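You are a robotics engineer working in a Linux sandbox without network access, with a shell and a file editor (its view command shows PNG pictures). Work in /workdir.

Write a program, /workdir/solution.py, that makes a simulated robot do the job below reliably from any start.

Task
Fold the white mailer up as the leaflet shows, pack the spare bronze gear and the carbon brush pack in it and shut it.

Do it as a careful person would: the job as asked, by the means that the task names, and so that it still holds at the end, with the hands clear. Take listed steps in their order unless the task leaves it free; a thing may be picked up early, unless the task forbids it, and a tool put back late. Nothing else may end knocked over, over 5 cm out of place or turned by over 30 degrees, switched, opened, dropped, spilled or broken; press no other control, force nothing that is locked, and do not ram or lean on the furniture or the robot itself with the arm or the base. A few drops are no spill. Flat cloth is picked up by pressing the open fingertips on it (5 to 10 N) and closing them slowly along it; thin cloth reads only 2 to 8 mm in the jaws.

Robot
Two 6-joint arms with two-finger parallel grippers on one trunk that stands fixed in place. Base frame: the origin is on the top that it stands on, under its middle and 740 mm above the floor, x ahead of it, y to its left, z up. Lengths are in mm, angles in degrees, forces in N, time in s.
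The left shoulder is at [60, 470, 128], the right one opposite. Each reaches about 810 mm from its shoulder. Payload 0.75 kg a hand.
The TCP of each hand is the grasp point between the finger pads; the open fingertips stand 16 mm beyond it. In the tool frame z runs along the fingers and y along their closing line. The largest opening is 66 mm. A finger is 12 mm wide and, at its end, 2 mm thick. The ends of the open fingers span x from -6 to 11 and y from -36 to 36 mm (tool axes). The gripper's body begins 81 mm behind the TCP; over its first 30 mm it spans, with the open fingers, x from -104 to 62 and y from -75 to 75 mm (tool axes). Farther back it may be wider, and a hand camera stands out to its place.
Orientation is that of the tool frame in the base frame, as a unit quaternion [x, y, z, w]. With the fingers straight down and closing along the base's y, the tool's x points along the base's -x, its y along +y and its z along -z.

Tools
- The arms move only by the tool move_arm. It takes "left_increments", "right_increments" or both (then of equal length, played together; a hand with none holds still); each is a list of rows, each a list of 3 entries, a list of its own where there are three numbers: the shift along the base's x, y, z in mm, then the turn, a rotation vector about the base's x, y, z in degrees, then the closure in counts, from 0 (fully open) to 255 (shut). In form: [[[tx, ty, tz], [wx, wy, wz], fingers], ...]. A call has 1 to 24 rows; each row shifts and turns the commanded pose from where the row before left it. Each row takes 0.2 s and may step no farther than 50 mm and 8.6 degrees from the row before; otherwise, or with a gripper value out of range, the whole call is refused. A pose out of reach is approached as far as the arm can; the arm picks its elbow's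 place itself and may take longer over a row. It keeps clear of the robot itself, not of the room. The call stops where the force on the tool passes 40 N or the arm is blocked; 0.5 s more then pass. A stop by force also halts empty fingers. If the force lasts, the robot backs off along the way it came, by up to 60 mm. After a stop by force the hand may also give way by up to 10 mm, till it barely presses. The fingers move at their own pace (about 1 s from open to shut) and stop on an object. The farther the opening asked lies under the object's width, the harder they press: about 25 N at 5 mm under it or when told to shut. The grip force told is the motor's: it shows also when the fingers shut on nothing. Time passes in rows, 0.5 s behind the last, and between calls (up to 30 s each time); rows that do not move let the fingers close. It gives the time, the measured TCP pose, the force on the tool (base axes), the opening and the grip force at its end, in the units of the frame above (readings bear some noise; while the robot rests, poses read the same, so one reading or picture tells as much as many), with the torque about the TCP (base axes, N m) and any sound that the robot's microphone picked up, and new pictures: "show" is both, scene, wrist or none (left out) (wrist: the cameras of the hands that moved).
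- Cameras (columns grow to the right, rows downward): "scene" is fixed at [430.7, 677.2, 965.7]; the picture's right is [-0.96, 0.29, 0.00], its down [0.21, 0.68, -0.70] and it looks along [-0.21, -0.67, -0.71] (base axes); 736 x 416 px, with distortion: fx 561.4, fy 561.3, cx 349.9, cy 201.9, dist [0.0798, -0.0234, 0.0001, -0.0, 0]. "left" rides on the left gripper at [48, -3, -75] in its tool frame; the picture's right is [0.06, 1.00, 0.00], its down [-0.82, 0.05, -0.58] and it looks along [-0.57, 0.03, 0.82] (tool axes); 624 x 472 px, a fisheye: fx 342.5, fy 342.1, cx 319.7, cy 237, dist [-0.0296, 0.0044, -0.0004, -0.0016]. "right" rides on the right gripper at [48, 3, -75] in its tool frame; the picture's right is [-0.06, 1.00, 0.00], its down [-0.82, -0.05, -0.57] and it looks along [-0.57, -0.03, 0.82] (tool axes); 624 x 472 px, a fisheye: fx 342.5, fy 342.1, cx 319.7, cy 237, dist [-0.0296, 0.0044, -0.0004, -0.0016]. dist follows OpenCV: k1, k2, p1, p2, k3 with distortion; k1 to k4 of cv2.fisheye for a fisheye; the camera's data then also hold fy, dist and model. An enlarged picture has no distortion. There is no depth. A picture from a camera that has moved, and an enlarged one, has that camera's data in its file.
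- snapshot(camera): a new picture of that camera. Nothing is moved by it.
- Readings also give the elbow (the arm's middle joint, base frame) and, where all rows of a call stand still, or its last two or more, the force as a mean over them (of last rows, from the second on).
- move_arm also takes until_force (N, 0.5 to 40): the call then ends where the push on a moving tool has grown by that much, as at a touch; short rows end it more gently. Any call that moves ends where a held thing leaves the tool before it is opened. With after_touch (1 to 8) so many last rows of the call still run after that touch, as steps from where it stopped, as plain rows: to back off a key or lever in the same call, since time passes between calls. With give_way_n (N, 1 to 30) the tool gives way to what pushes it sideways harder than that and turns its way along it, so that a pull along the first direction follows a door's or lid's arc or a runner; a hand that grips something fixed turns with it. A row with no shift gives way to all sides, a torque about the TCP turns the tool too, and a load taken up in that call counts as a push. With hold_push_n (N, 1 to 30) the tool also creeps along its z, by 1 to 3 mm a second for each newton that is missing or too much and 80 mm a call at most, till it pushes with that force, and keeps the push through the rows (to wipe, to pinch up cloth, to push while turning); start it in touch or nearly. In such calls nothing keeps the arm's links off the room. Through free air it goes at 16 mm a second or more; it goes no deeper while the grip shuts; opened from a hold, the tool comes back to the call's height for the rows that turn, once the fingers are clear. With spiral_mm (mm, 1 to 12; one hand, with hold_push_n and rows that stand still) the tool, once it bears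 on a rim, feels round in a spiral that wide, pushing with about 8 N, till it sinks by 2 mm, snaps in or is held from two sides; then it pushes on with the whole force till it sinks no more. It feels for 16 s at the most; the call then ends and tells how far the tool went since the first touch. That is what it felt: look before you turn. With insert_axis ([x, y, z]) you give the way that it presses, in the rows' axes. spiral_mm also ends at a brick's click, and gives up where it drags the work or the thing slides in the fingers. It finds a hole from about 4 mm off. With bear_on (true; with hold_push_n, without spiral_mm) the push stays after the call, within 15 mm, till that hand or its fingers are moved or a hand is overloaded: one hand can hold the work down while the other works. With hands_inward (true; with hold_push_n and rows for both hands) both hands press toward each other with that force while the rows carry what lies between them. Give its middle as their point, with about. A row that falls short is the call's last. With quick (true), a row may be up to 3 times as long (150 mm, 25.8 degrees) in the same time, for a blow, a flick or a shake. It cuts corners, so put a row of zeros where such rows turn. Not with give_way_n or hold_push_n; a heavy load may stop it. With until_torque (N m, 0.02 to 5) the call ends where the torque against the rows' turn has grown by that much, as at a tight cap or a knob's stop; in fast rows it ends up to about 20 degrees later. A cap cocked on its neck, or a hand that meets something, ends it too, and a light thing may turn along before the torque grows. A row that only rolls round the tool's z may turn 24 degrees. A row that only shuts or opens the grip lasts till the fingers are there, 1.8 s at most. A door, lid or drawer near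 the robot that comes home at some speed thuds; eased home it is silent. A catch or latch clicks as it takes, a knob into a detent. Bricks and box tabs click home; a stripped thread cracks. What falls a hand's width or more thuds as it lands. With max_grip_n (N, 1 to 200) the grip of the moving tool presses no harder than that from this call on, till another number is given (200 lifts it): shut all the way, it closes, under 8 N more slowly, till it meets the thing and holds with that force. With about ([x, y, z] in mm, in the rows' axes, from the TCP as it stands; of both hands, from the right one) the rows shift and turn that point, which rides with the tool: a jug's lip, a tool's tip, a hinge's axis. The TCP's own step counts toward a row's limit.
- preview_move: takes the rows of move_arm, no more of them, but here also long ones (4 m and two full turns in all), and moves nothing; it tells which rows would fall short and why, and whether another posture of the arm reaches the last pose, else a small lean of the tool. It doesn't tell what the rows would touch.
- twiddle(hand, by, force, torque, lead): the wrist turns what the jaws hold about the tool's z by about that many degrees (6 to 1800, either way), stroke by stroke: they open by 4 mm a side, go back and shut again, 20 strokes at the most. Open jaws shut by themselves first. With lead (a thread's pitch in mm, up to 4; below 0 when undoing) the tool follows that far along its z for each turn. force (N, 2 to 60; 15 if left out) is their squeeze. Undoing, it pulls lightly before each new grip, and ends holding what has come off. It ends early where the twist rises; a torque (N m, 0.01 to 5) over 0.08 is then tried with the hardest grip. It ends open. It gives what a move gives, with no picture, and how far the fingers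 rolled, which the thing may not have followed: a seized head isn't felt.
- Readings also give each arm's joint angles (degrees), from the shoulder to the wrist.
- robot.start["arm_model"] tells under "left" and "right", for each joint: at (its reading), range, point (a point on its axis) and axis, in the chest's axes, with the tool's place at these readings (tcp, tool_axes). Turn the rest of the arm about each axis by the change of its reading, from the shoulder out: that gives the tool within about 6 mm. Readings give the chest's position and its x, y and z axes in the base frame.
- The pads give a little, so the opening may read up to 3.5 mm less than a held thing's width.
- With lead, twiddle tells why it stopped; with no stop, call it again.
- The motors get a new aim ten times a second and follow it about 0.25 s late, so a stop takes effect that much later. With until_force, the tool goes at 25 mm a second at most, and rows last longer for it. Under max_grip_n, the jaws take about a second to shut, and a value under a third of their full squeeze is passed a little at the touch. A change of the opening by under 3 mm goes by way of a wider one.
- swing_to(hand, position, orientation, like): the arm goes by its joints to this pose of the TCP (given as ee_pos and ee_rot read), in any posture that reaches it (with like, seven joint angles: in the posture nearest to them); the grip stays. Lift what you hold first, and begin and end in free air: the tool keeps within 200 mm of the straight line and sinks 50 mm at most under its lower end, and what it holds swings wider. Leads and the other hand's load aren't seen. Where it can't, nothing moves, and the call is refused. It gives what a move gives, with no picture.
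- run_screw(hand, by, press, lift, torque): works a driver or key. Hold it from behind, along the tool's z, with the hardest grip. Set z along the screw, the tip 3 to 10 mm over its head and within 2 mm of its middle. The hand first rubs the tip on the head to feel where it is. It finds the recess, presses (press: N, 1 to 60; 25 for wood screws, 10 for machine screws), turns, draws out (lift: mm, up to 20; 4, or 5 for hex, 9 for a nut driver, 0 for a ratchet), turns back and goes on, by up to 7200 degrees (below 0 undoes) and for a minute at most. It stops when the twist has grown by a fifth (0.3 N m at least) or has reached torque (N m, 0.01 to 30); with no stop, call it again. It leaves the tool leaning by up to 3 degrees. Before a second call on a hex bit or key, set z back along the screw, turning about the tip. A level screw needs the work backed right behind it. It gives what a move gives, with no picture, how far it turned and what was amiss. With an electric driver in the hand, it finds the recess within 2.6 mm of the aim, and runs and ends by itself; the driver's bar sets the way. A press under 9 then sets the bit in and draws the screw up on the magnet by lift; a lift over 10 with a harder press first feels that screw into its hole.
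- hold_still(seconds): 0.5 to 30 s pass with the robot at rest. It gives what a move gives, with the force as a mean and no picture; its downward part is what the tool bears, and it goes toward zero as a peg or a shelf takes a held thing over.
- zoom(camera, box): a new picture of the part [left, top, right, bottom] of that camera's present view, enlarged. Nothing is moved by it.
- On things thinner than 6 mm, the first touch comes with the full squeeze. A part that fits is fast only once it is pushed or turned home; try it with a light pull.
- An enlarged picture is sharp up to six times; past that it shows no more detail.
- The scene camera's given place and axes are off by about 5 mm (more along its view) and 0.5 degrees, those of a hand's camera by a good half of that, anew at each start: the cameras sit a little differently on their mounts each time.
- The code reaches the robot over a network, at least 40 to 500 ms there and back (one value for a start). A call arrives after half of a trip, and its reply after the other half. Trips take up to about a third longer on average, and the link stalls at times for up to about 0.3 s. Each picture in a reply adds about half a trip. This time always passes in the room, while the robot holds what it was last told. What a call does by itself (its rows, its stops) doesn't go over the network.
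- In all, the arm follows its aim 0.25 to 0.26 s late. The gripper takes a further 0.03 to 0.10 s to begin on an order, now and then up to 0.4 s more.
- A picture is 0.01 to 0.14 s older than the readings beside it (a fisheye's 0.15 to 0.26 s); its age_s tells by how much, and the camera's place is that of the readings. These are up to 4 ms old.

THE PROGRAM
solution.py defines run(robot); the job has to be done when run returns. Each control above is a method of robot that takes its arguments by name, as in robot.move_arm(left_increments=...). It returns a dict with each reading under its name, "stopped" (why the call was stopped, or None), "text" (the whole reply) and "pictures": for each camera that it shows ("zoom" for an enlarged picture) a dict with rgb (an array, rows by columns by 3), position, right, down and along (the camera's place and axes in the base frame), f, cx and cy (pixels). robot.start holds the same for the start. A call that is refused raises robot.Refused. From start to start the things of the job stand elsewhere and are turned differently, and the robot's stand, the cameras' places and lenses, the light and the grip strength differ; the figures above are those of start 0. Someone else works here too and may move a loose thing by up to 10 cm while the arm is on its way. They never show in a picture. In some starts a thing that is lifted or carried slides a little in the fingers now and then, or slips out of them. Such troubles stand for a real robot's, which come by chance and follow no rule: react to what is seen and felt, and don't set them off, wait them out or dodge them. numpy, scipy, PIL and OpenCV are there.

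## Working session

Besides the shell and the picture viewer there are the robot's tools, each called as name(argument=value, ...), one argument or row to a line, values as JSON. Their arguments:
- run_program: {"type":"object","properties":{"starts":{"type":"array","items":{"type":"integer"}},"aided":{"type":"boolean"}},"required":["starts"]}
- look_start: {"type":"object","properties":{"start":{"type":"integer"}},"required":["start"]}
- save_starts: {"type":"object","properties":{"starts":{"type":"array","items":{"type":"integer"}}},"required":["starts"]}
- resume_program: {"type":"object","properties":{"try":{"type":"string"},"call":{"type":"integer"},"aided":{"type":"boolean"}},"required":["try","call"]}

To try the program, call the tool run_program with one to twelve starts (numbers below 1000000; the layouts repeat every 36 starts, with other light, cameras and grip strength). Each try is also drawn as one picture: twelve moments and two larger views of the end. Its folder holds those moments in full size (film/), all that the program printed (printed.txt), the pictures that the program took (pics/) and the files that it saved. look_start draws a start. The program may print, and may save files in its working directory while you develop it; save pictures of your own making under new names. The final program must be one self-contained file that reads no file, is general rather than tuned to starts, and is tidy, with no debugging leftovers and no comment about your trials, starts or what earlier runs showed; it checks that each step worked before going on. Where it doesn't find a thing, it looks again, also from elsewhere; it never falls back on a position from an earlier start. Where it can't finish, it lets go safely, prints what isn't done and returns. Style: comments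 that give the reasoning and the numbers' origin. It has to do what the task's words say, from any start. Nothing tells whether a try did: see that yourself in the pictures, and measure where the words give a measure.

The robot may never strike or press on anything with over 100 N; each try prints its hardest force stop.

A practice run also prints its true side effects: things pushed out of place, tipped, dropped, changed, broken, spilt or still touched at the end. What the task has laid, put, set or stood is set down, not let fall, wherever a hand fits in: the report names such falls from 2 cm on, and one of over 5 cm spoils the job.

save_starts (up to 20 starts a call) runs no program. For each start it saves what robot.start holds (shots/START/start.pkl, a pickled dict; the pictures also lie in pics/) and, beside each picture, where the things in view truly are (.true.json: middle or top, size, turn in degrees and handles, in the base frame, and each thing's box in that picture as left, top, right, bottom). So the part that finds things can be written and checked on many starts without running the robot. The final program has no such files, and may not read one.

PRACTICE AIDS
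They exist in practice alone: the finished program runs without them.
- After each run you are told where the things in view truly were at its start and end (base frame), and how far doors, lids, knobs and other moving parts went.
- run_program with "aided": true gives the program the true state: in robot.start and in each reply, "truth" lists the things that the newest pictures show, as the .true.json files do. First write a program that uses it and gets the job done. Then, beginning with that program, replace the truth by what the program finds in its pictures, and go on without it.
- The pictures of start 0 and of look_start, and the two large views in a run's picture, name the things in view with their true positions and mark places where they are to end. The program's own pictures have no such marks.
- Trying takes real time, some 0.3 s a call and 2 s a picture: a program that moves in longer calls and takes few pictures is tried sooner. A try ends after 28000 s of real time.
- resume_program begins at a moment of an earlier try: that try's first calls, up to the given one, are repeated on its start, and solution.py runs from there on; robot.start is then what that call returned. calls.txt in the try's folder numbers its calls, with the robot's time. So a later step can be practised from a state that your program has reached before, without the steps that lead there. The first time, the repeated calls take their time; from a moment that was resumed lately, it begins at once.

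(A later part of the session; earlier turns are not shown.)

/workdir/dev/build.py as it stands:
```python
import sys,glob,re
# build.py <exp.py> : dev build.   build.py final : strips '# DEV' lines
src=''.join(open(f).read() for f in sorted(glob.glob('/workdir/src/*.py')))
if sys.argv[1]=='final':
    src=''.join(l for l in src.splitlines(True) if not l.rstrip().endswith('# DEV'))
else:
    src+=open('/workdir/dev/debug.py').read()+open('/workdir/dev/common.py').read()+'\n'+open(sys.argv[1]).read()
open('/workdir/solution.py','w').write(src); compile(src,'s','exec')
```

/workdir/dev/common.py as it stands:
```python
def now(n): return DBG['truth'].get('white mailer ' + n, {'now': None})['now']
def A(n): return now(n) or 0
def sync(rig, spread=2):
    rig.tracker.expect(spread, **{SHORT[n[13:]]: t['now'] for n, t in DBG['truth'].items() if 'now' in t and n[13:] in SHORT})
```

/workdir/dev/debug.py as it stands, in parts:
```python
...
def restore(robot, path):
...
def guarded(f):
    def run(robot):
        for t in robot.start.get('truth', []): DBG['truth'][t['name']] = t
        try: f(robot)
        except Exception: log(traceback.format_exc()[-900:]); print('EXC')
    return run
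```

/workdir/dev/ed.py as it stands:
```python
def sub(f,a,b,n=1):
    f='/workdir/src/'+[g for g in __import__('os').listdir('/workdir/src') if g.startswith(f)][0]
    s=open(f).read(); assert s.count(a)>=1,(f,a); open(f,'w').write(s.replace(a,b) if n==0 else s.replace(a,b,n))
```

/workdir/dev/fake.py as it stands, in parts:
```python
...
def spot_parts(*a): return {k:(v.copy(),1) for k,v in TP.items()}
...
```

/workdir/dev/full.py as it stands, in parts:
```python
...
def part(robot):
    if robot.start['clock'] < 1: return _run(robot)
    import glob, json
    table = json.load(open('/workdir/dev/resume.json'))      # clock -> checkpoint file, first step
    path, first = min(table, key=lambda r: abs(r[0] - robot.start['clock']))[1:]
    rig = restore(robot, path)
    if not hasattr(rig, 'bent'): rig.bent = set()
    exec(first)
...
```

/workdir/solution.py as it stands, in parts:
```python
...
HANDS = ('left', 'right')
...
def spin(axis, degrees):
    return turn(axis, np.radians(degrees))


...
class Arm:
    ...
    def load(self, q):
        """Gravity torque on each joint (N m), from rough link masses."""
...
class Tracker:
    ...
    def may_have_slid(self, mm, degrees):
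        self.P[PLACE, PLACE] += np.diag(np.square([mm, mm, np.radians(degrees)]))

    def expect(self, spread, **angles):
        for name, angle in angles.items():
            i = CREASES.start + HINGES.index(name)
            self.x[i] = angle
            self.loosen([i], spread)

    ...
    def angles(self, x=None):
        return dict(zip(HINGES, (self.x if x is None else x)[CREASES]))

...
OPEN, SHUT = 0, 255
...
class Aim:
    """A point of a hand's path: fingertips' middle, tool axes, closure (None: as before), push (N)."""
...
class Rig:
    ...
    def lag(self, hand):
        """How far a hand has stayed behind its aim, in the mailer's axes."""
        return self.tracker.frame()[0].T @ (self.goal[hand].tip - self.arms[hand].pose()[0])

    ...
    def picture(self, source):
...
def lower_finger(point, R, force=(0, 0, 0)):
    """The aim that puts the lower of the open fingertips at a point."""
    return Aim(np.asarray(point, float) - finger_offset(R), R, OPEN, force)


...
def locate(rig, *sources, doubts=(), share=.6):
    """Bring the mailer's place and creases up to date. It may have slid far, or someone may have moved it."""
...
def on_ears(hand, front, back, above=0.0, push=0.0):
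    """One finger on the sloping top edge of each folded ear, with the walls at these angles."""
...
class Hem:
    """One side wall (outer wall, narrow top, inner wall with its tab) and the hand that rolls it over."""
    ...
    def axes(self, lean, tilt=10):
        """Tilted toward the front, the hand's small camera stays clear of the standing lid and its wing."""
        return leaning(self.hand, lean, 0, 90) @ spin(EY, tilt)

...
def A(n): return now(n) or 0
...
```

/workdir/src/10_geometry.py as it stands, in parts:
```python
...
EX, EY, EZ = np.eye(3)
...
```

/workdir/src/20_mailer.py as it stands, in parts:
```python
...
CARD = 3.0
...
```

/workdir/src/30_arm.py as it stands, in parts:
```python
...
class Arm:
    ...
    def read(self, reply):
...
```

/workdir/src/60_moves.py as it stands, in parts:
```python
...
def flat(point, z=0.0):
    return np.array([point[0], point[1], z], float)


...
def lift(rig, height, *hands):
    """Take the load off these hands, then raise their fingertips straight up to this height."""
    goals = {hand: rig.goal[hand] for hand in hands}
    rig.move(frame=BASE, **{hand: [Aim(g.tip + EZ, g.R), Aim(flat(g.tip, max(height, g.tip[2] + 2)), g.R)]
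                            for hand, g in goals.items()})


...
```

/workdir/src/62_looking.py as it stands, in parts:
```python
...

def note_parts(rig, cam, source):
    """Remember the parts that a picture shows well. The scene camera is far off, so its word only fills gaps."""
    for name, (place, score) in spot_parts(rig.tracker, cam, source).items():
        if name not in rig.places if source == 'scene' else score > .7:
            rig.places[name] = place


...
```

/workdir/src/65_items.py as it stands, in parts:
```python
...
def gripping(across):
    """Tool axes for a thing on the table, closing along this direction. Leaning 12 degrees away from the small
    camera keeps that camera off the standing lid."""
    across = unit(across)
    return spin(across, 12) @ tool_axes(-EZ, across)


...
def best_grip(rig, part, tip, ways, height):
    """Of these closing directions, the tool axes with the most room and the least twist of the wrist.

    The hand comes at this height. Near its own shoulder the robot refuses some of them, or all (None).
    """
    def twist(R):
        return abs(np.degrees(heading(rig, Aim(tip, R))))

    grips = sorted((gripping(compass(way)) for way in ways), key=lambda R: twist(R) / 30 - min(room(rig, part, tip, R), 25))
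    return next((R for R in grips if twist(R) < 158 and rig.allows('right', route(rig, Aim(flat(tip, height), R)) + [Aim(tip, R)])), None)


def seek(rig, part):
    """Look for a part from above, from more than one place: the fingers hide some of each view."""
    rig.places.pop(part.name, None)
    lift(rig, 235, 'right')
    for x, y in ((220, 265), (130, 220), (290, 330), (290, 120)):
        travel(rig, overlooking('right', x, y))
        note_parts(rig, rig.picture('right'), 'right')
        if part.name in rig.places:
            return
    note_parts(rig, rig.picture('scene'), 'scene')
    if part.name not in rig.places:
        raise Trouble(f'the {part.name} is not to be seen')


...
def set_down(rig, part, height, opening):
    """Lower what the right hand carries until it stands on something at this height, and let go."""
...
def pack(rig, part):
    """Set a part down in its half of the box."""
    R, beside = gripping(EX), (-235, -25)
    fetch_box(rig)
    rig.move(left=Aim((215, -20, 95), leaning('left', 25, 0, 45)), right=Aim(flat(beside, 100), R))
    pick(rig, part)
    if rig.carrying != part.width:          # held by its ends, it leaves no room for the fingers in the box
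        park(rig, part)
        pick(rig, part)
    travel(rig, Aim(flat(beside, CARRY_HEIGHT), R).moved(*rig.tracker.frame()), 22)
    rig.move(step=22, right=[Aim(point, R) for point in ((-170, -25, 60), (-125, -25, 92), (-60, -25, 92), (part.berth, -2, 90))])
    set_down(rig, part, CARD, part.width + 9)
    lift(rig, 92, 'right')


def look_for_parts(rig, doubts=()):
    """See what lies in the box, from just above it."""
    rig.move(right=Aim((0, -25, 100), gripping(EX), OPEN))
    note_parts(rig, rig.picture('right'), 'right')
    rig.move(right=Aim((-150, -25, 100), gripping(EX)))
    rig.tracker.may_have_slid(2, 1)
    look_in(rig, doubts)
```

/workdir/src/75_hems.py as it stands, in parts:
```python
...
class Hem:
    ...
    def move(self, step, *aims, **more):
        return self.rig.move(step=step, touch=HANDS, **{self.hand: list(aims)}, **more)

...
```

```bash
cd /workdir; grep -H "NOTE brace" runs/092_start*/log.txt | sed 's/runs\/092_start//; s/\/log.txt:NOTE brace//' | awk '{printf "%s | ", $0; if (NR%2==0) print ""}' | sed 's/  */ /g'; echo; for s in 368 381; do echo == $s; awk '/checkpoint left_ears/{f=1} f{print} /checkpoint right_side_wall/{if(f) exit}' runs/092_start$s/log.txt | grep -v "doubt\|see zoom\|^   r " | cut -c1-190 | sed 's/sd\[[^]]*\]//' | head -48; done
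```

```text
368 [86.4 91.8] true 86.2 90.8 shift 0.0 lag 0.6 | 368 [81. 91.4] true 82.0 88.6 shift 0.0 lag 1.9 | 
368 [72.5 72.3] true 71.9 71.7 shift 0.0 lag -1.1 | 368 [90.7 92.8] true 92.1 75.1 shift -1.0 lag -2.6 | 
368 [90.8 93.1] true 92.6 72.9 shift -1.0 lag -6.1 | 368 [74.4 70.5] true 76.0 67.5 shift -1.0 lag -1.9 | 
368 [91.4 88.9] true 92.7 67.5 shift -1.3 lag -4.4 | 368 [92.1 88.2] true 92.9 59.4 shift 0.0 lag -5.8 | 
368 [75. 74.4] true 76.0 59.7 shift 0.0 lag 1.0 | 368 [91.6 88. ] true 92.9 59.8 shift 0.4 lag -6.5 | 
369 [88.1 81.5] true 89.3 80.7 shift 0.0 lag -1.3 | 370 [88. 90.9] true 87.8 90.3 shift 0.0 lag -0.3 | 
370 [83.7 86.6] true 84.5 87.7 shift 0.0 lag 0.3 | 371 [88. 85.] true 88.7 83.3 shift 0.0 lag -0.5 | 
372 [89.4 83.9] true 89.9 82.2 shift 0.0 lag -2.1 | 373 [84.3 92.5] true 84.3 91.2 shift 0.0 lag 2.0 | 
373 [81.1 89.5] true 81.2 88.9 shift 0.0 lag 3.4 | 373 [73.7 75.1] true 73.6 74.1 shift 0.0 lag -1.1 | 
373 [86.7 87.9] true 87.1 86.3 shift -0.8 lag 2.5 | 375 [87.4 86.1] true 87.4 85.2 shift 0.0 lag -0.4 | 
376 [84.9 90.8] true 84.4 91.0 shift 0.0 lag 0.6 | 376 [80.6 86.3] true 81.3 88.9 shift 0.0 lag 1.3 | 
376 [74.7 75.6] true 73.8 74.2 shift 0.0 lag -1.0 | 376 [86.8 88.4] true 86.8 87.9 shift -0.6 lag 0.9 | 
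377 [87.4 88.4] true 87.3 87.8 shift 0.0 lag 0.1 | 378 [87.3 85.5] true 87.3 84.3 shift 0.0 lag -0.8 | 
380 [85.3 90.4] true 84.8 90.1 shift 0.0 lag 2.4 | 380 [81.1 85.6] true 81.2 88.3 shift 0.0 lag 3.3 | 
380 [73.4 73.1] true 72.7 72.0 shift 0.0 lag -0.1 | 380 [86.1 90.5] true 85.9 90.3 shift -0.4 lag 1.8 | 
380 [82.3 86.9] true 81.8 88.1 shift -0.4 lag 2.6 | 381 [89.4 79.5] true 90.1 76.4 shift 0.0 lag -1.4 | 
381 [74. 74.5] true 74.9 71.4 shift 0.0 lag -0.9 | 381 [92. 78.4] true 92.9 74.2 shift 1.0 lag -5.0 | 
381 [73.4 73.5] true 74.9 70.2 shift 1.0 lag -1.3 | 381 [93.7 90. ] true 92.6 70.5 shift 2.4 lag -5.8 | 
381 [74.5 70. ] true 74.9 65.3 shift 2.4 lag -2.1 | 381 [92.9 87.1] true 92.9 70.4 shift 2.7 lag -4.8 | 
381 [90.9 88.6] true 92.9 69.2 shift 0.0 lag -6.1 | 381 [93.2 88.6] true 92.9 69.4 shift 0.0 lag -5.6 | 
381 [76.5 74.1] true 74.9 69.4 shift 0.0 lag 1.2 | 381 [93.9 88. ] true 93.0 69.4 shift 0.5 lag -4.1 | 
381 [76.6 74. ] true 74.9 69.4 shift 0.5 lag 1.9 | 381 [93.9 88.1] true 92.9 69.4 shift 0.0 lag -5.2 | 
381 [77. 74.] true 74.9 69.4 shift 0.0 lag 1.5 | 381 [93.6 88.3] true 92.9 69.4 shift 0.6 lag -5.8 | 
381 [76.1 74.3] true 74.1 69.4 shift 0.6 lag 1.0 | 381 [93.3 87.8] true 93.0 69.4 shift 1.1 lag -5.9 | 
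381 [72.9 74. ] true 74.9 69.2 shift 1.1 lag -0.7 | 381 [92.8 88.9] true 92.9 71.2 shift 1.6 lag -6.3 | 

== 368
== checkpoint left_ears call 179 335s M(219,5) y91 back=69 front=76 be-=86 fe-=88 be+=84 fe+=88
#180 347s/673 R[-175.1  -19.7   67.4] e[ 0.   0.3 -1.1] F[-6  5 -1] | 
#181 350s/676 L[92.2 -3.6 86.1] e[-0.2  0.1 -1.1] F[6 8 2] w44.5 | 
#182 352s/678 L[57.5 12.4 67.6] e[ 0.4  0.6 -1.4] F[8 5 4] w44.5 | 
#183 355s/683 L[58.7  8.9 45. ] e[ 1.6 -0.4 -0.3] F[-2  0 29] w10.8 | front=86 fe+=79 back=91 be+=93
#185 match right 112/121 ok (218.5,5.0) y90.2  front=86~0 back=92~1 fe+=94~1 be+=87~1 fe-=93~1 be-=90~1 | 
NOTE brace [86.4 91.8] true 86.2 90.8 shift 0.0 lag 0.6
#186 358s/689 L[61.4  7.6 45.9] e[ 4.2 -1.8 -0.9] F[-5 -3 17] w16.9 | M(219,5,4) y91 t2 front=82 fe+=78 o+=2 back=88 be+=88
#188 match right 71/118 ok (219.2,4.8) y91.2  front=81~1 back=91~1 fe+=94~1 be+=87~1 fe-=93~1 be-=90~1 | 
NOTE brace [81.  91.4] true 82.0 88.6 shift 0.0 lag 1.9
#189 363s/697 L[56.7 10.8 68.4] e[-0.4  1.3  0.6] F[ 1  1 -7] w38.6 | M(219,5,2) y91 t0 front=72 fe+=85 o+=1 back=72 be+=81
#191 match right 110/121 ok (218.1,4.8) y90.2  front=72~1 back=72~1 fe+=94~1 be+=87~1 fe-=93~0 be-=91~0 | 
NOTE brace [72.5 72.3] true 71.9 71.7 shift 0.0 lag -1.1
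#192 366s/702 L[57.6  8.  68.6] e[ 0.5  0.4 -0.5] F[6 7 2] w44.5 | 
#193 369s/705 L[58.5 11.  44.4] e[ 1.4  2.7 -1. ] F[ 3  3 29] w10.6 | M(219,5,5) y91 t3 front=92 fe+=82 o+=4 back=75 be+=80
#195 match right 79/132 ok (220.1,4.1) y91.8  front=91~1 back=93~1 fe+=94~1 be+=87~1 fe-=93~0 be-=91~0 | 
NOTE brace [90.7 92.8] true 92.1 75.1 shift -1.0 lag -2.6
#196 372s/712 L[60.9 14.4 43.6] e[ 3.8  6.1 -3.3] F[-5 -3 15] w17.4 | M(220,5,6) y91 t3 back=73 be+=69
#198 match right 78/134 ok (220.4,4.0) y92.1  front=91~1 back=93~1 fe+=94~1 be+=87~1 fe-=93~0 be-=91~0 | 
NOTE brace [90.8 93.1] true 92.6 72.9 shift -1.0 lag -6.1
#199 377s/721 L[56.5 10.7 68.5] e[-0.6  2.3  0.6] F[ 1  1 -8] w38.2 | M(225,3,2) y89 t0 front=76 fe+=79 o+=1 back=68 be+=65
#201 match right 100/109 ok (221.7,2.8) y88.9  front=74~1 back=70~1 fe+=94~1 be+=87~1 fe-=93~0 be-=90~0 | 
NOTE brace [74.4 70.5] true 76.0 67.5 shift -1.0 lag -1.9
#202 380s/725 L[58.1  8.1 68.8] e[ 1.  -1.  -0.3] F[5 8 3] w45.2 | 
#203 383s/729 L[58.1 12.5 42.5] e[ 1.   4.4 -2.8] F[-2  0 26] w13.3 | M(225,3,3) y89 t1 front=93 fe+=77
#205 match right 86/123 ok (223.3,2.5) y89.4  front=91~1 back=89~1 fe+=94~1 be+=87~1 fe-=93~0 be-=90~0 | 
NOTE brace [91.4 88.9] true 92.7 67.5 shift -1.3 lag -4.4
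#206 386s/736 R[-180.   -24.6   21.8] e[-1.2  0.4 -0.8] F[ 1 -2  5] | 
#208 match right 33/59 ok (219.2,2.9) y90.7  front=91~1 back=89~1 fe+=94~1 be+=87~1 fe-=93~0 be-=90~0 | M(225,3,4) y89 t1 o+=2
#209 389s/741 R[-173.3  -25.    16.4] e[ 0.5  0.  -0.2] F[-9  6  0] | 
#210 390s/744 R[-174.1  -24.6    8.8] e[-0.2  0.4  1.8] F[-3  1 18] | o-=-1
#211 391s/747 R[-172.6  -26.2    8.7] e[-5.8 -1.2  0.9] F[-17   9  14] | M(225,3,4) y89 t2
#212 393s/751 R[-171.2  -27.3   14.2] e[-4.9 -2.3 -1.6] F[-3 -1 -8] | M(225,3,4) y89 t1 o-=2
#213 397s/756 R[-121.4  -24.    60.9] e[-2.6  1.  -4.7] F[-10   6   0] | M(225,4,2) y88 t0 o-=15 o+=0 t-=40 i-=17
#214 399s/760 R[-179.1  -23.5   21.8] e[-0.3  1.5 -0.7] F[ 0 -1  5] | M(225,4,2) y88 t1 o-=2 t-=16 i-=5
#216 match right 42/60 ok (218.6,3.7) y90.6  front=91~0 back=89~1 fe+=94~1 be+=87~1 fe-=93~0 be-=90~0 t-=10~4 i-=8~4 | 
#217 402s/767 R[-183.8  -27.5   24.8] e[-0.  -2.5  0.8] F[ 7 -7 -4] | 
#218 405s/771 R[-158.5  -24.9   46. ] e[1.1 0.1 1.8] F[ 0 -1 -7] | M(225,4,3) y88 t1 o-=6 t-=18 i-=6
#219 407s/775 R[-146.9  -21.8   29.7] e[-0.5  0.2 -0.9] F[-1 -1  5] w23.9 | o-=10 t-=26 i-=10
#220 408s/777 R[-154.1  -21.6   24.9] e[-0.   0.4 -1.1] F[ 3 -3  2] w14.0 | t-=23
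#221 409s/779 R[-153.1  -21.9   25.6] e[ 1.   0.1 -0.4] F[3 0 1] w2.2 | o-=9 t-=28 i-=15
#222 412s/785 R[-75.4 -25.7  77.6] e[-2.5 -3.7 -0.8] F[-15   7  -1] w2.1 | fe-=90 o-=90 t-=14 i-=2 be-=90
== checkpoint gr call 222 412s M(225,4) y88 back=67 front=93 be-=90 fe-=90 o-=90 t-=14 be+=65 fe+=76
#223 414s/790 R[-110.4  -24.4   63.8] e[ 2.9 -2.4 -1.8] F[-12   3   1] w2.1 | M(226,4,2) y88 t0 fe-=88 o-=52 t-=47 i-=20 be-=86
#224 415s/792 R[-108.7  -24.3   61.2] e[ 3.6 -2.3 -4.1] F[-17   3   4] w2.1 | M(225,4,2) y88 t0 t-=57 i-=15 be+=64
#225 416s/794 R[-106.7  -24.5   59.5] e[ 4.6 -2.5 -5.7] F[-19   4  10] w2.3 | t-=72 i-=5
#226 417s/796 R[-104.9  -24.4   58.2] e[ 6.4 -2.4 -7. ] F[-19   1  14] w2.9 | t-=81 i-=-1
#227 417s/797 R[-103.5  -24.5   57.4] e[ 7.8 -2.5 -7.8] F[-13  -3  16] w3.1 | t-=92 i-=-12
== 381
== checkpoint left_ears call 181 319s M(220,7) y90 back=69 front=75 be-=86 fe-=88 w-=-3 be+=82 fe+=88
#182 331s/693 R[-176.3  -19.1   67.6] e[-1.2  0.9 -1. ] F[-7  5 -1] | 
#183 334s/696 L[93.1 -3.6 85.7] e[ 0.7  1.3 -1.4] F[6 8 1] w43.8 | 
#184 335s/698 L[56.6 12.  68.1] e[-0.5  1.3 -0.8] F[7 5 3] w43.8 | 
#185 338s/702 L[58.8 11.  44. ] e[ 1.7  1.6 -1.4] F[ 3  4 30] w12.2 | M(221,7,3) y90 t1 fe+=81 o+=2 front=90 be+=83 back=76
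#187 match right 98/133 ok (219.1,4.0) y90.9  front=89~1 back=79~1 fe+=93~1 be+=85~1 fe-=92~0 be-=91~1 w-=-5~1 | 
NOTE brace [89.4 79.5] true 90.1 76.4 shift 0.0 lag -1.4
#188 343s/710 L[57.  10.8 68. ] e[-0.1  1.3  0.1] F[ 0  1 -8] w39.0 | M(222,5,2) y89 t0 fe+=83 o+=1 front=75 be+=72 back=71
#190 match right 117/123 ok (220.1,3.4) y89.7  front=74~1 back=74~1 fe+=93~1 be+=85~1 fe-=92~0 be-=91~0 w-=-5~1 | 
NOTE brace [74.  74.5] true 74.9 71.4 shift 0.0 lag -0.9
#191 345s/714 L[59.   7.1 67. ] e[ 1.8 -2.2 -1.5] F[6 8 2] w41.9 | 
#192 348s/718 L[58.4 15.2 40.5] e[ 1.3  4.8 -4.9] F[-1  0 25] w13.4 | fe+=76 front=93 be+=65 back=74
#194 match right 126/131 ok (220.5,3.2) y89.7  front=92~0 back=78~1 fe+=93~1 be+=85~1 fe-=92~0 be-=91~0 w-=-5~1 | 
NOTE brace [92.  78.4] true 92.9 74.2 shift 1.0 lag -5.0
#195 352s/726 L[56.3 12.  68.9] e[-0.9  1.6  1. ] F[-2 -1 -6] w38.7 | M(226,4,2) y87 t0 front=75 be+=64 back=70
#197 match right 114/120 ok (223.7,1.8) y87.7  front=73~1 back=73~1 fe+=93~1 be+=85~1 fe-=93~0 be-=91~0 w-=-5~1 | 
NOTE brace [73.4 73.5] true 74.9 70.2 shift 1.0 lag -1.3
#198 355s/731 L[57.9 10.5 67.7] e[ 0.8 -0.4 -1. ] F[6 8 1] w42.6 | 
#199 358s/735 L[61.7 17.6 34.2] e[  4.6   5.9 -11.2] F[-1  0 18] w14.4 | M(235,1,4) y90 t2 fe+=70 o+=2 front=93 be+=46
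#201 match right 49/123 BAD (228.1,-1.8) y88.3  front=87~4 back=89~4 fe+=93~1 be+=85~1 fe-=93~0 be-=91~0 w-=-5~1 | 
   search scene 107.0 [232.   -8.   90.7]
#202 match scene 225/350 ok (231.7,-8.9) y89.1  front=94~1 back=90~1 fe+=93~1 be+=85~1 fe-=92~0 be-=91~0 w-=-5~1 | 
#202 match right 69/154 ok (232.1,-8.2) y89.4  front=94~1 back=90~0 fe+=93~1 be+=85~1 fe-=92~0 be-=91~0 w-=-5~1 | 
NOTE brace [93.7 90. ] true 92.6 70.5 shift 2.4 lag -5.8
#203 364s/747 L[56.1 14.1 71.7] e[-1.   2.3  3.8] F[-1 -1 -7] w38.4 | M(243,-4,2) y87 t0 fe+=78 o+=0 front=75 be+=63 back=65
#205 match right 135/149 ok (239.5,-7.2) y87.4  front=74~1 back=70~1 fe+=93~1 be+=85~1 fe-=92~0 be-=91~0 w-=-5~1 | 
NOTE brace [74.5 70. ] true 74.9 65.3 shift 2.4 lag -2.1
#206 366s/752 L[55.  13.6 71.4] e[-2.1  0.2  2.2] F[4 6 3] w45.4 | 
#207 370s/756 L[61.3 16.9 36.9] e[ 4.2  4.8 -8.5] F[ 0  2 23] w13.8 | M(244,-5,2) y87 t0 fe+=69 front=93 be+=53 back=70
#209 match right 108/155 ok (241.5,-7.6) y86.9  front=93~1 back=87~1 fe+=93~1 be+=85~1 fe-=92~0 be-=91~0 w-=-5~1 | 
NOTE brace [92.9 87.1] true 92.9 70.4 shift 2.7 lag -4.8
#210 372s/762 R[-179.2  -26.8   22.1] e[-0.4 -1.8 -0.4] F[ 2 -1  4] | 
#212 match right 44/59 ok (240.9,-8.0) y87.7  front=93~0 back=87~1 fe+=93~1 be+=85~1 fe-=92~0 be-=91~0 w-=-5~1 | 
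#213 375s/768 R[-172.9  -24.7   16.1] e[ 0.9  0.3 -0.5] F[-7  6  2] | 
#214 376s/770 R[-174.4  -24.9    8.1] e[-0.6  0.1  1.1] F[ 1 -2  8] | be+=52
#215 377s/772 R[-173.3  -25.3    7.9] e[-6.5 -0.3  0.7] F[-14   6   8] | 
#216 379s/775 R[-170.1  -24.8   14.4] e[-3.7  0.2 -0.7] F[-1  0 -9] | o-=3
#217 382s/782 R[-122.8  -23.3   60.1] e[-4.   1.7 -4.8] F[-10   6  -1] | M(244,-4,2) y86 t0 i-=27 t-=32 o-=14
#218 384s/785 R[-179.4  -24.    23.3] e[-0.6  1.   0.7] F[ 1 -1  6] | i-=9 t-=11 o-=2
#220 match right 49/59 ok (240.4,-7.5) y87.5  front=93~0 back=87~1 fe+=93~1 be+=85~1 fe-=92~0 be-=91~0 t-=11~5 i-=9~4 w-=-5~1 | 
#221 388s/794 R[-183.9  -26.4   26.2] e[-0.1 -1.4  2.8] F[ 7 -7 -4] | 
#222 390s/798 R[-158.4  -23.1   43.2] e[ 1.1  1.9 -0.3] F[ 0  0 -7] | M(244,-4,2) y86 t1 i-=11 t-=13 o-=6 be+=51
#223 392s/801 R[-147.5  -20.8   28.6] e[-1.   1.2 -2. ] F[ 0 -3  5] w24.3 | i-=15 t-=19 o-=11
#224 394s/803 R[-154.4  -22.6   24.6] e[-0.4 -0.6 -1.4] F[ 2 -1  3] w14.1 | t-=17
#225 395s/805 R[-154.   -22.3   24.8] e[ 0.1 -0.3 -1.1] F[ 3 -2  2] w1.9 | M(244,-5,3) y86 t1 i-=23 t-=22 o-=8
#226 398s/810 R[-76.6 -24.1  76.8] e[-3.6 -2.1 -1.6] F[-15   7   0] w1.9 | M(244,-4,2) y86 t0 i-=6 t-=11 o-=90 be-=90 fe-=89 be+=49
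== checkpoint gr call 226 398s M(244,-4) y86 back=70 front=93 be-=90 fe-=89 i-=6 w-=-3 o-=90 t-=11 be+=49 fe+=69
#227 399s/814 R[-112.7  -23.3   61.4] e[ 0.6 -1.3 -4.3] F[-14   4   1] w1.9 | i-=28 t-=44 o-=49 be-=86
```

```bash
cd /workdir; grep -n "spot\|NOTE\|checkpoint" runs/092_start369/log.txt | tail -22 | cut -c1-200; echo; sed -n 25,75p runs/092_start370/log.txt | cut -c1-160 | grep -v doubt; grep -n -A8 "spot" runs/092_start370/log.txt | tail -22 | cut -c1-160; cat src/45_finding.py | sed -n 45,119p
```

```text
301:== checkpoint ol call 280 486s M(221,4) y90 back=85 front=85 be-=89 fe-=89 i-=84 o-=90 t-=95 be+=90 fe+=90 i+=33 o+=90 t+=97 flap=-5
303:== checkpoint pl call 281 488s M(221,4) y90 back=85 front=85 be-=89 fe-=89 i-=84 o-=90 t-=95 be+=90 fe+=90 i+=61 o+=90 t+=96 flap=-5
319:== checkpoint left_side_wall call 296 512s M(222,5) y89 back=85 front=85 be-=89 fe-=89 i-=84 o-=90 t-=95 be+=89 fe+=89 i+=84 o+=90 t+=95 flap=-5
322:   spot right gear [ 250. -338.    0.] 0.89 brush pack [ 167.  -312.   137.1] 0.55
334:   spot right gear [235.  32.   0.] 0.63
340:== checkpoint gear call 320 544s M(224,7) y91 back=85 front=85 be-=89 fe-=89 i-=84 o-=90 t-=95 be+=89 fe+=89 i+=84 o+=90 t+=95 flap=-5
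344:   spot right brush pack [ 167.  -322.    49.6] 1.00
346:   spot right brush pack [ 167.  -319.    50.4] 0.65
348:   spot right gear [237.  23.   0.] 0.54 brush pack [ 167.  -324.    50.4] 1.00
350:   spot right brush pack [ 167.  -320.    50.4] 0.99 gear [237.  32.   0.] 0.65
351:   spot scene brush pack [ 167.  -319.    46.3] 0.61
352:NOTE the gear the gear is not to be seen
361:   spot right
367:== checkpoint gear call 351 582s M(224,7) y91 back=85 front=85 be-=89 fe-=89 i-=84 o-=90 t-=95 be+=89 fe+=89 i+=84 o+=90 t+=95 flap=-5
371:   spot right brush pack [ 167.  -322.    49.6] 1.00
373:   spot right brush pack [ 166.  -320.    47.1] 0.65
375:   spot right brush pack [ 167.  -324.    49.6] 1.00 gear [238.  24.   0.] 0.54
377:   spot right brush pack [ 166.  -320.    50.4] 0.99 gear [236.  32.   0.] 0.69
378:   spot scene brush pack [ 167.  -319.    46.3] 0.61
379:NOTE the gear the gear is not to be seen
388:   spot right gear [235.  32.   0.] 0.51
394:== checkpoint gear call 382 620s M(224,7) y91 back=85 front=85 be-=89 fe-=89 i-=84 o-=90 t-=95 be+=89 fe+=89 i+=84 o+=90 t+=95 flap=-5

#24 39s/115 L[ 125.3 -134.   234.1] e[-0.3 -0.8 -0.9] F[ 8  3 -6] R[-298.3  185.9  234.5] e[-1.1 -0.6 -0.5] F[ 1 10 -7] | 
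   spot right gear [ 224. -274.    0.] 1.00
   edge 342.0 [ 0.2  0.2  0.7  4.3  7.4  7.3  5.9  2.7  0.1 -0. ]
#28 42s/129 R[-296.9  185.9  237. ] e[ 0.3 -0.6 -0. ] F[ 0 10 -6] | 
#29 43s/130 R[-279.1  210.9  235.7] e[0.1 0.5 0.7] F[  0 -10   5] | 
   spot right gear [ 224. -274.    0.] 1.00 brush pack [  48.  -241.    86.3] 0.56
#32 46s/140 R[-189.3  256.6  235.7] e[-0.3  1.5  0.7] F[ 3 -9  5] | 
   spot right brush pack [  27.  -238.    81.3] 1.00 gear [ 222. -274.    0.] 0.91
#36 50s/150 R[-287.9  214.3   74.7] e[-0.4  0.  -0.3] F[ 0 -2  5] | 
   spot right brush pack [  46.  -234.   161.3] 0.53 gear [ 223. -276.    0.] 1.00
#39 53s/157 R[-289.4  215.1   31.3] e[ 0.3  0.5 -0.7] F[ 1 -1  5] | 
#40 55s/160 R[-289.3  215.8    6. ] e[0.4 1.1 0. ] F[ 0 -1  6] | 
#41 57s/162 R[-289.4  215.7    5.2] e[ 0.3  1.  -0.8] F[1 4 7] w47.0 | 
#42 58s/164 R[-290.7  215.3   31. ] e[-1.   0.6 -1. ] F[  0  -1 -10] w47.0 | 
#44 60s/169 R[-352.3  227.3   30.9] e[ 0.7 -1.4 -1.1] F[  0 -10  -6] w47.0 | 
#45 61s/172 R[-353.6  228.2   16.3] e[-0.6 -0.4  0.3] F[ 0 -1  4] w47.0 | 
#46 62s/175 R[-352.7  229.7    5.9] e[0.3 1.  0.9] F[ 0 -1  4] w47.0 | 
#47 63s/176 R[-353.1  228.8    5.4] e[-0.   0.1  0.4] F[ 0 -2  5] | 
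#48 65s/180 R[-352.5  227.9   76. ] e[ 0.6 -0.8  1. ] F[-1  0 -8] | 
#50 68s/183 R[-140.5  349.1   74.1] e[ 0.7  1.  -0.9] F[-7  3 -2] | 
   spot right brush pack [  26.  -240.    79.6] 1.00
#53 71s/190 R[-142.5  348.8   30.7] e[-0.3 -1.3 -1.3] F[ 2 -1  5] | 
#54 72s/191 R[-142.1  351.8    5.9] e[ 0.1  1.7 -0.1] F[ 1 -2  5] | 
#55 74s/192 R[-142.   352.4    4.7] e[ 0.2  2.4 -1.3] F[ 2 -1  3] | 
#56 75s/193 R[-142.   353.     4.6] e[ 0.2  2.9 -1.4] F[0 1 4] | 
#57 77s/196 R[-142.2  349.    75.9] e[-0.  -1.1  0.9] F[ 1  0 -8] | 
#58 79s/198 R[-141.8  349.5  235. ] e[ 0.3 -0.6  0. ] F[-1  0 -6] | 
#59 83s/201 R[-279.6  210.1  235.6] e[-0.5 -0.3  0.6] F[ 1  9 -6] | 
   spot right gear [ 250. -333.    0.] 0.97
#62 86s/207 R[-187.9  253.8  235.2] e[ 1.  -1.3  0.2] F[ 3 -9  6] | 
   spot right brush pack [ -40.  -305.    67.1] 1.00 gear [ 248. -332.    0.] 0.88
#68 91s/215 R[-155.2  442.9   75.4] e[-0.9  1.   0.4] F[ 0 -1  6] | 
   spot right brush pack [ -42.  -307.    66.3] 1.00 gear [ 250. -334.    0.] 0.61
#71 94s/220 R[-155.4  445.8   32.2] e[-0.7  1.   0.2] F[1 0 6] | 
   ! right hand out of reach, approached as far as the arm can: row 4 (row 4: the arm would meet the robot's body; short by 4.0 mm and 0.0 degrees)
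#72 95s/222 R[-155.   444.2   10.3] e[0. 0. 0.] F[2 0 6] | 
NOTE making room a pose was out of reach
#73 96s/223 L[ 123.9 -134.3  235. ] e[0.  0.  0.1] F[-1 -1  0] | 
#74 97s/223 R[-155.2  444.2   10. ] e[-0.1  0.1 -0.1] F[1 0 5] | 
#75 100s/226 L[ 189.6 -133.6  235.4] e[-0.4  0.7  0.4] F[-5 -2  7] | 
#76 101s/228 L[190.  -19.8 235.1] e[-0.   0.2  0.1] F[ 2 -4 -7] | 
#77 104s/230 R[-170.8  436.7   86.4] e[-2.3  0.3 -3. ] F[ 2  0 -7] | 
#78 108s/234 R[-190.2  436.3   89.7] e[-0.2 -0.4 -0.3] F[ 6 -1  4] | 
#79 112s/239 R[-191.6  -19.4   87.9] e[-1.6  0.6 -2.1] F[-1 16 -3] | 
#80 114s/241 L[ 136.8 -101.6  109.8] e[ 1.1  0.9 -0.2] F[-1  0  5] R[-135.4  102.4  111.1] e[ 0.2 -0.1  1.1] F[  5 -11   0] | 
#83 match left 195/195 ok (217.7,84.8) y127.0 sd[1.4 1.2]  | 
#83 match right 255/258 ok (218.3,84.6) y127.1 sd[1.1 1.2]  | 
#85 see zoom | 
== checkpoint making_room call 85 116s M(224,83) y127 
#86 119s/254 R[-137.6  100.   233.6] e[-1.1 -1.5 -1.4] F[ 1 -1 -6] | 
#87 121s/255 R[-280.2  209.6  235.4] e[-0.1  0.2  0.4] F[  1 -11   4] | 
425-#420 693s/1204 R[-226.1   95.1  234.9] e[ 0.5  1.8 -0.1] F[ 8 -6  5] | 
426:   spot right brush pack [ -41.  -306.    66.3] 1.00
427-#426 698s/1211 R[-314.   264.    74.5] e[-0.5  0.1 -0.5] F[ 1 -1  6] | 
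428:   spot right brush pack [ -41.  -309.    66.3] 1.00
429-#429 701s/1216 R[-317.1  265.4   31.7] e[-0.7  1.5 -0.3] F[0 0 6] | 
430-   ! right hand out of reach, approached as far as the arm can: row 4 (row 4: the arm would meet the robot's body; short by 4.0 mm and 0.0 degrees)
431-#430 702s/1217 R[-316.9  262.8    9.4] e[0. 0. 0.] F[1 0 6] | 
432-NOTE the brush pack a pose was out of reach
433-#431 703s/1218 L[216.1 -20.2  95.1] e[0. 0. 0.] F[-1 -2 -3] | 
434-#432 704s/1219 R[-316.9  262.9    9.2] e[ 0.1  0.1 -0.1] F[ 1 -1  5] | 
435-#433 706s/1221 L[249.  -20.4 169.5] e[ 0.9 -0.3  0.5] F[-2 -1 -6] | 
436-#434 708s/1222 L[249.3 -19.8 169.4] e[ 0.4  0.6 -0.1] F[ 4  6 -5] | 
--
442:   spot right gear [226.  32.   0.] 1.00
443-#442 723s/1239 R[-150.7  -24.5  101.5] e[-0.7  0.5  1.5] F[11 -6  0] | 
444-#443 725s/1241 L[160.3 -19.5  94. ] e[ 0.3  0.5 -1. ] F[6 5 1] R[-160.7  -20.2   95.6] e[-0.7 -0.2  0.6] F[ 9 -8  1] | 
445-#446 match left 95/152 ok (222.1,7.9) y89.5 sd[1.2 1.1] front=85~0 back=87~0 fe+=89~0 be+=90~0 o+=89~0 t+=86~0 i+=93~0 fe-=89~0 be-=90~0 o-=89~0 t-=86~0 i-=
446-#446 match right 99/143 ok (224.0,6.9) y90.0 sd[0.8 0.9] front=85~0 back=87~0 fe+=89~0 be+=90~0 o+=89~0 t+=86~0 i+=93~0 fe-=89~0 be-=90~0 o-=89~0 t-=86~0 i-
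447-#447 see zoom | 
448-== checkpoint brush_pack call 447 727s M(230,7) y91 back=86 front=85 be-=89 fe-=89 i-=84 o-=90 t-=95 be+=89 fe+=89 i+=84 o+=90 t+=95
449-Trouble the brush pack has not worked
450-#448 728s/1248 L[158.8 -21.2  94.4] e[-0.2 -0.2  0.2] F[-1  0 -1] | 
def table_edge(tracker, cams):
    """The x at which the top ends: the first line across it where the wood's colour drops in some channel."""
    xs, steps, card = np.arange(270, 480, 2.0), [], mailer_points(tracker)
    for hand, cam in cams.items():
        points = np.stack(np.meshgrid(xs, np.arange(-150, 151, 5.0) + cam.p[1], 0), -1)[:, :, 0]
        px = project(points, cam, tracker.camera_pose(cam, hand))
        light = sample(np.log(cam.rgb.astype(np.float32) + 20), px)
        bare = (sample(edge_images(cam.rgb)[1], px) > .9) & (np.linalg.norm(points[:, :, None] - card, axis=-1).min(-1) > 15)
        steps.append(np.ma.array((light[:, :-4] - light[:, 4:]).max(-1), mask=~(bare[:, :-4] & bare[:, 4:])))
    step = np.ma.median(np.ma.vstack(steps), 0).filled(0)
    first = np.argmax(step > .2)
    log('   edge', xs[2:-2][first], step[first - 3:first + 7] * 10)  # DEV
    return np.average(xs[2:-2][first:first + 5], weights=np.maximum(step[first:first + 5], 0)) if step.max() > .2 else None


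def yellowness(rgb):
    """1 where a picture is clearly yellower than the wooden top, or glares as bronze does; 0 on the top itself."""
    red, green, blue = np.moveaxis(np.log(cv2.GaussianBlur(rgb.astype(np.float32), (0, 0), .7) + 10), -1, 0)
    yellow = (red + green) / 2 - blue
    wood = (yellow > .15) & (yellow < .8) & (red > green) & (red > np.log(90))
    if wood.mean() < .02:
        return np.zeros_like(red)
    top = np.median(yellow[wood])
    glare = np.clip(green - np.percentile(green[wood], 90) - .08, 0, 1) * (yellow > .6 * top)
    return np.clip((yellow - top - .1) / .25 + glare / .15, 0, 1)


class Part:
    """A thing to be packed: its outline from above, its height, the width it is gripped by, its place in the box."""

    def __init__(self, name, outline, height, width, yaws, berth):
        self.name, self.outline = name, outline_samples(np.array(outline, float), gap=3)
        self.height, self.width, self.yaws, self.berth = height, width, np.radians(yaws), berth

    def fit(self, cam, pose, like, place):
        """The place (x, y, yaw) near this one where the silhouette stands out most, and by how much (0 to 1)."""
        place, yaws = np.array([place[0], place[1], 0.0]), self.yaws
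        for count, mm, off in ((4, 3.0, 5), (3, 1.0, 2.5)):
            shifts = mm * np.arange(-count, count + 1)
            tries = place + np.stack(np.meshgrid(shifts, shifts, yaws), -1).reshape(-1, 3)
            turns = np.exp(1j * tries[:, 2:])
            at = tries[:, :1] + 1j * tries[:, 1:2] + turns * (self.outline[:, :2] @ [1, 1j])
            out = turns * (self.outline[:, 2:] @ [1, 1j])
            z = self.height * (((pose[0][:2] @ [1, 1j] - at) / out).real < 0)     # the near side shows its foot
            inner, outer = (sample(like, project(np.stack([p.real, p.imag, z], -1), cam, pose))
                            for p in (at - off * out, at + off * out))
            score = (inner - outer).mean(1)
            place, yaws = tries[score.argmax()], (yaws - yaws.mean()) / 12
        return place, score.max()


# Sizes were measured on rectified pictures (mm).
GEAR = Part('gear', [23 * np.array([cosd(a), sind(a)]) for a in range(0, 360, 15)], 16, 46, [0], 27)
PACK = Part('brush pack', [(26, 18), (-26, 18), (-26, -18), (26, -18)], 17, 35, range(0, 180, 10), -27)
PARTS = (GEAR, PACK)


def spot_parts(tracker, cam, source):
    """name -> (place, score) of the parts that a picture shows. A blob is the part whose shape fits it better."""
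    pose, like = tracker.camera_pose(cam, source), yellowness(cam.rgb)
    px = project(TABLE + 10 * EZ, cam, pose)
    radius = GRID * np.hypot(*np.indices((25, 25)) - 12)
    core, ring = radius < 19, (radius > 39) & (radius < 48)
    blobs = cv2.filter2D(sample(like, px), -1, core / core.sum() - 2.5 * ring / ring.sum()) * (TABLE[..., 0] < 440)
    found = {}
    for _ in range(6):
        cell = np.unravel_index(blobs.argmax(), blobs.shape)
        if blobs[cell] < .4:
            break
        blobs[np.linalg.norm(TABLE - TABLE[cell], axis=-1) < 40] = 0
        place, score, name = max((part.fit(cam, pose, like, TABLE[cell]) + (part.name,) for part in PARTS), key=lambda f: f[1])
        if score > found.get(name, (None, .47))[1]:         # a yellow stripe on the floor scores about 0.4
            found[name] = place, score
    log('   spot', source, *[f'{n} {p[0] * [1, 1, 57.3]} {p[1]:.2f}' for n, p in found.items()])  # DEV
    return found
```

```bash
cd /workdir; cat > /tmp/e.py <<'EOF'
exec(open('/workdir/dev/ed.py').read())
sub('65', '''    The hand comes at this height. Near its own shoulder the robot refuses some of them, or all (None).
''', '''    The hand comes at this height. Near its own shoulder the robot refuses some of them, or all (None); it is
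    asked about a place 8 mm deeper, as the commands lead the joints' friction by some millimetres.
''')
sub('65', "+ [Aim(tip, R)])), None)", "+ [Aim(tip - 8 * EZ, R)])), None)")
sub('65', '''    set_down(rig, part, CARD, part.width + 9)
    lift(rig, 92, 'right')
''', '''    set_down(rig, part, CARD, part.width + 9)
    rig.places[part.name] = flat(rig.goal['right'].tip)
    lift(rig, 92, 'right')
''')
sub('65', '''    """See what lies in the box, from just above it."""
    rig.move(right=Aim((0, -25, 100), gripping(EX), OPEN))
    note_parts(rig, rig.picture('right'), 'right')
''', '''    """See what lies in the box, from just above it. In the walls' shade, a part may show only faintly."""
    rig.move(right=Aim((0, -25, 100), gripping(EX), OPEN))
    note_parts(rig, rig.picture('right'), 'right', faint=True)
''')
sub('62', '''def note_parts(rig, cam, source):
    """Remember the parts that a picture shows well. The scene camera is far off, so its word only fills gaps."""
    for name, (place, score) in spot_parts(rig.tracker, cam, source).items():
        if name not in rig.places if source == 'scene' else score > .7:
            rig.places[name] = place
''', '''def note_parts(rig, cam, source, faint=False):
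    """Remember the parts that a hand's camera shows well. With faint, a poorer sighting may fill a gap."""
    for name, (place, score) in spot_parts(rig.tracker, cam, source).items():
        gap = name not in rig.places and all(np.linalg.norm((place - other)[:2]) > 25 for other in rig.places.values())
        if (source != 'scene' and score > .7) or (faint and gap):
            rig.places[name] = place
''')
sub('65', "note_parts(rig, rig.picture('scene'), 'scene')", "note_parts(rig, rig.picture('scene'), 'scene', faint=True)")
EOF
python3 /tmp/e.py; grep -n "note_parts" src/*; cat dev/full.py; grep -n "def restore" -A22 dev/debug.py; grep -n "def A\b\|def A(" -A8 dev/debug.py; ls runs/092_start369/pics | sed -n 60,75p; ls runs/092_start369/*.jpg | tail -22 | head -8
```

```text
src/62_looking.py:65:def note_parts(rig, cam, source, faint=False):
src/62_looking.py:87:        note_parts(rig, cams['right'], 'right')
src/65_items.py:72:        note_parts(rig, rig.picture('right'), 'right')
src/65_items.py:75:    note_parts(rig, rig.picture('scene'), 'scene', faint=True)
src/65_items.py:111:        note_parts(rig, rig.picture('right'), 'right')
src/65_items.py:207:    note_parts(rig, rig.picture('right'), 'right', faint=True)
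_run = run
def part(robot):
    if robot.start['clock'] < 1: return _run(robot)
    import glob, json
    table = json.load(open('/workdir/dev/resume.json'))      # clock -> checkpoint file, first step
    path, first = min(table, key=lambda r: abs(r[0] - robot.start['clock']))[1:]
    rig = restore(robot, path)
    if not hasattr(rig, 'bent'): rig.bent = set()
    exec(first)
run = guarded(part)
61:def restore(robot, path):
62-    st, d = pickle.load(open(path, 'rb')); DBG.update(d); DBG['told'] = {}; DBG['m'] = ''
63-    rig = Rig.__new__(Rig); rig.__dict__.update(st); rig.robot, rig.reply = robot, robot.start
64-    rig.goal = {h: Aim(*(g if len(g) > 2 else (*g, 0))) for h, g in st['goal'].items()}
65-    rig.arms = {}
66-    for h in HANDS:
67-        a = rig.arms[h] = Arm.__new__(Arm); a.__dict__.update(st['arms'][h])
68-    rig.tracker = Tracker.__new__(Tracker); rig.tracker.__dict__.update(st['tracker']); rig.tracker.arms = rig.arms
69-    return rig
70-def truth_place(rig, mm=1., deg=.5):
71-    t = DBG['truth']['white mailer']; rig.tracker.put(t['centre'][0], t['centre'][1], np.radians(t['yaw']), mm, deg)
72-def see(rig, *src, w=170, at=(0, 30, 30)):
73-    """pictures for me: zoom on the mailer, hand cameras"""
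74-    for s in src or ('zoom',):
75-        if s == 'zoom':
76-            if 'scene' not in DBG: DBG['scene'] = rig.call('snapshot', camera='scene')['pictures']['scene']
77-            c = Camera(DBG['scene']); M, o = rig.tracker.frame(); P = o + M @ np.array(at, float)
78-            x, y = c.project(P); r = w * 1.5 * c.f[0] / np.linalg.norm(P - c.p)
79-            rig.call('zoom', camera='scene', box=[int(max(0, x - r)), int(max(0, y - r * .565)), int(min(736, x + r)), int(min(416, y + r * .565))])
80-        else: rig.call('snapshot', camera=s)
81-        log(f"#{DBG['calls']} see {s} |", truth_line())
82-def guarded(f):
83-    def run(robot):
115_zoom.png
124_left.json
124_left.png
125_right.json
125_right.png
132_right.json
132_right.png
141_right.json
141_right.png
166_right.json
166_right.png
177_left.json
177_left.png
178_right.json
178_right.png
179_zoom.json
runs/092_start369/m148_right.jpg
runs/092_start369/m157_left.jpg
runs/092_start369/m157_right.jpg
runs/092_start369/m173_left.jpg
runs/092_start369/m173_right.jpg
runs/092_start369/m193_left.jpg
runs/092_start369/m193_right.jpg
runs/092_start369/m200_right.jpg
```

```bash
cd /workdir; cat > dev/eb.py <<'EOF'
def part(robot):
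    import json
    P = json.load(open('/workdir/dev/eb.json'))
    path = min(P['cks'], key=lambda r: abs(r[0] - robot.start['clock']))[1]
    rig = restore(robot, path)
    hand = 'left'
    hem = Hem(rig, 'right')
    rig.move(right=lower_finger((-207, -20, 60), hem.axes(15, 0)))
    walls = lambda: np.array([rig.tracker.angles()[name] for name in ('front', 'back')])
    def tell(what):
        print(what, 'F/B', A('front wall'), A('back wall'), 'ears', A('right front ear'), A('right back ear'), 'lag', rig.lag(hand).round(1), 'w', rig.arms[hand].width)
    first = True
    for push, roll, shift, up in P['trials']:
        upright = np.array(up, float)
        def at(angles, above=0.0, push=0.0):
            aim = on_ears(hand, *angles, above, push)
            aim.R = spin(EX, roll - 2.5) @ aim.R
            aim.tip[1] += shift
            return aim
        if first:
            over = at(walls(), 15)
            rig.move(**{hand: Aim(over.tip - 45 * over.R[:, 2] - 5 * EZ, over.R, over.grip)})
        first = False
        w0 = walls()
        rig.move(**{hand: at(w0, 15)})
        tell(f'== {push} {roll} {shift} {up} est {w0.round()}')
        rig.move(step=4, touch=HANDS, **{hand: [at(w0, 0, 3), at(w0, 0, push)]})
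        tell('  down')
        rig.move(step=4, touch=HANDS, **{hand: [at(w, 0, push) for w in np.linspace(w0, upright, 6)[1:]] + [at(upright, 0, 15)]})
        tell('  up  ')
        rig.tracker.expect(3.5, front=86, back=86); rig.tracker.may_have_slid(2, 1)
        locate(rig, 'right', share=.5)
        print('   est', walls().round(1))
        rig.move(step=4, touch=HANDS, **{hand: [at(w, 0, push) for w in np.linspace(upright, (76, 73), 5)] + [at((76, 73), 15)]})
        rig.tracker.expect(4, front=75, back=73); rig.tracker.may_have_slid(2, 1)
        locate(rig, 'right', share=.5)
run = guarded(part)
EOF
cat > dev/eb.json <<'EOF'
{"cks": [[319, "/workdir/runs/092_start381/ck_left_ears.pkl"], [335, "/workdir/runs/092_start368/ck_left_ears.pkl"], [364, "/workdir/runs/091_start356/ck_left_ears.pkl"]],
 "trials": [[13, 2.5, 0, [89, 87]], [13, 2.5, -2, [89, 87]], [13, 2.5, 2, [89, 87]]]}
EOF
grep -n "^A\b\|A = \|def A" -A3 dev/debug.py | head; python3 dev/build.py dev/eb.py; python3 -c "import ast;ast.parse(open('solution.py').read())"
```

```text
(no output)
```

resume_program(
  try="092_start381",
  call=181,
  aided=true,
)

```text
start 381: the program ran to its end; ended at 341 s after 8 calls; force stops 0; side effects: spares box right front ear is still touched; spares box right back ear is still touched; picture: runs/093_start381/film.png
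truly, at the start (base frame, mm): white mailer middle [189.0, -2.0, 2.0], turned 111.0 degrees; spare bronze gear middle [-1.0, -263.0, 8.0], turned 57.0 degrees; white mailer inside top [185.0, -3.0, 3.0], turned 111.0 degrees; carbon brush pack middle [235.0, -359.0, 9.0], turned 130.0 degrees; white mailer left inner wall middle [252.0, -166.0, 2.0], turned to -0.0 degrees (shut 90.0, open 0.0); white mailer left wall top middle [241.0, -137.0, 2.0], turned to -0.0 degrees (shut 90.0, open 0.0); white mailer left outer wall middle [229.0, -107.0, 2.0], turned to -0.0 degrees (shut 90.0, open 0.0); white mailer left back ear middle [154.0, -124.0, 2.0], turned to 0.0 degrees (shut 90.0, open 0.0); white mailer right front ear middle [223.0, 120.0, 2.0], turned to -0.0 degrees (shut 90.0, open 0.0); white mailer left lid wing middle [78.0, -144.0, 2.0], turned to 0.0 degrees (shut 90.0, open 0.0)
truly, at the end (base frame, mm): white mailer middle [220.0, 7.0, 2.0], turned 90.0 degrees; spare bronze gear middle [-1.0, -263.0, 8.0], turned 57.0 degrees; white mailer inside top [216.0, 7.0, 3.0], turned 90.0 degrees; carbon brush pack middle [235.0, -359.0, 9.0], turned 130.0 degrees; white mailer right back ear middle [191.0, 87.0, 30.0], turned to 87.4 degrees (shut 90.0, open 0.0); white mailer right front ear middle [252.0, 91.0, 31.0], turned to 77.3 degrees (shut 90.0, open 0.0); white mailer right outer wall middle [220.0, 119.0, 2.0], turned to 1.0 degrees (shut 90.0, open 0.0); white mailer right lid wing middle [166.0, 99.0, 107.0], turned to 0.2 degrees (shut 90.0, open 0.0); white mailer back wall middle [170.0, 6.0, 31.0], turned to 87.2 degrees (shut 90.0, open 0.0); white mailer left inner wall middle [222.0, -170.0, 2.0], turned to 0.0 degrees (shut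 90.0, open 0.0); white mailer front wall middle [273.0, 7.0, 30.0], turned to 83.2 degrees (shut 90.0, open 0.0); white mailer left wall top middle [221.0, -138.0, 2.0], turned to 0.8 degrees (shut 90.0, open 0.0); white mailer right wall top middle [220.0, 151.0, 2.0], turned to 0.8 degrees (shut 90.0, open 0.0); white mailer lid middle [166.0, 6.0, 107.0], turned to -0.0 degrees (shut 90.0, open 0.0); white mailer left outer wall middle [221.0, -106.0, 2.0], turned to -0.0 degrees (shut 90.0, open 0.0); white mailer left front ear middle [252.0, -74.0, 32.0], turned to 88.1 degrees (shut 90.0, open 0.0)
truly, parts that move: white mailer left inner wall turns from 90 (shut) to 0 (open) degrees: -0 at the start, -0 to 0.3 on the way, 0 at the end; white mailer left wall top turns from 90 (shut) to 0 (open) degrees: -0 at the start, -0.2 to 0.8 on the way, 0.8 at the end; white mailer left outer wall turns from 90 (shut) to 0 (open) degrees: -0 at the start, -0.1 to 1.2 on the way, -0 at the end; white mailer left back ear turns from 90 (shut) to 0 (open) degrees: 0 at the start, -15.4 to 169.6 on the way, 86.3 at the end; white mailer right front ear turns from 90 (shut) to 0 (open) degrees: -0 at the start, -25.1 to 172 on the way, 77.3 at the end; white mailer left lid wing turns from 90 (shut) to 0 (open) degrees: 0 at the start, -42.1 to 59 on the way, -2.9 at the end; white mailer right inner wall turns from 90 (shut) to 0 (open) degrees: -0 at the start, -0 to 0.7 on the way, 0 at the end; white mailer right outer wall turns from 90 (shut) to 0 (open) degrees: -0 at the start, -1.9 to 4.1 on the way, 1 at the end
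== 13 2.5 0 [89, 87] est [76. 69.] F/B 74.9 69.3 ears 88.0 82.2 lag [ 0.2 -2.4 -1. ] w 44.8
  down F/B 73.4 70.6 ears 89.9 81.9 lag [-0.8  3.3 -0.3] w 44.2
  up   F/B 83.2 87.1 ears 77.4 87.4 lag [-1.5  3.9 -2.5] w 17.6
EXC
```

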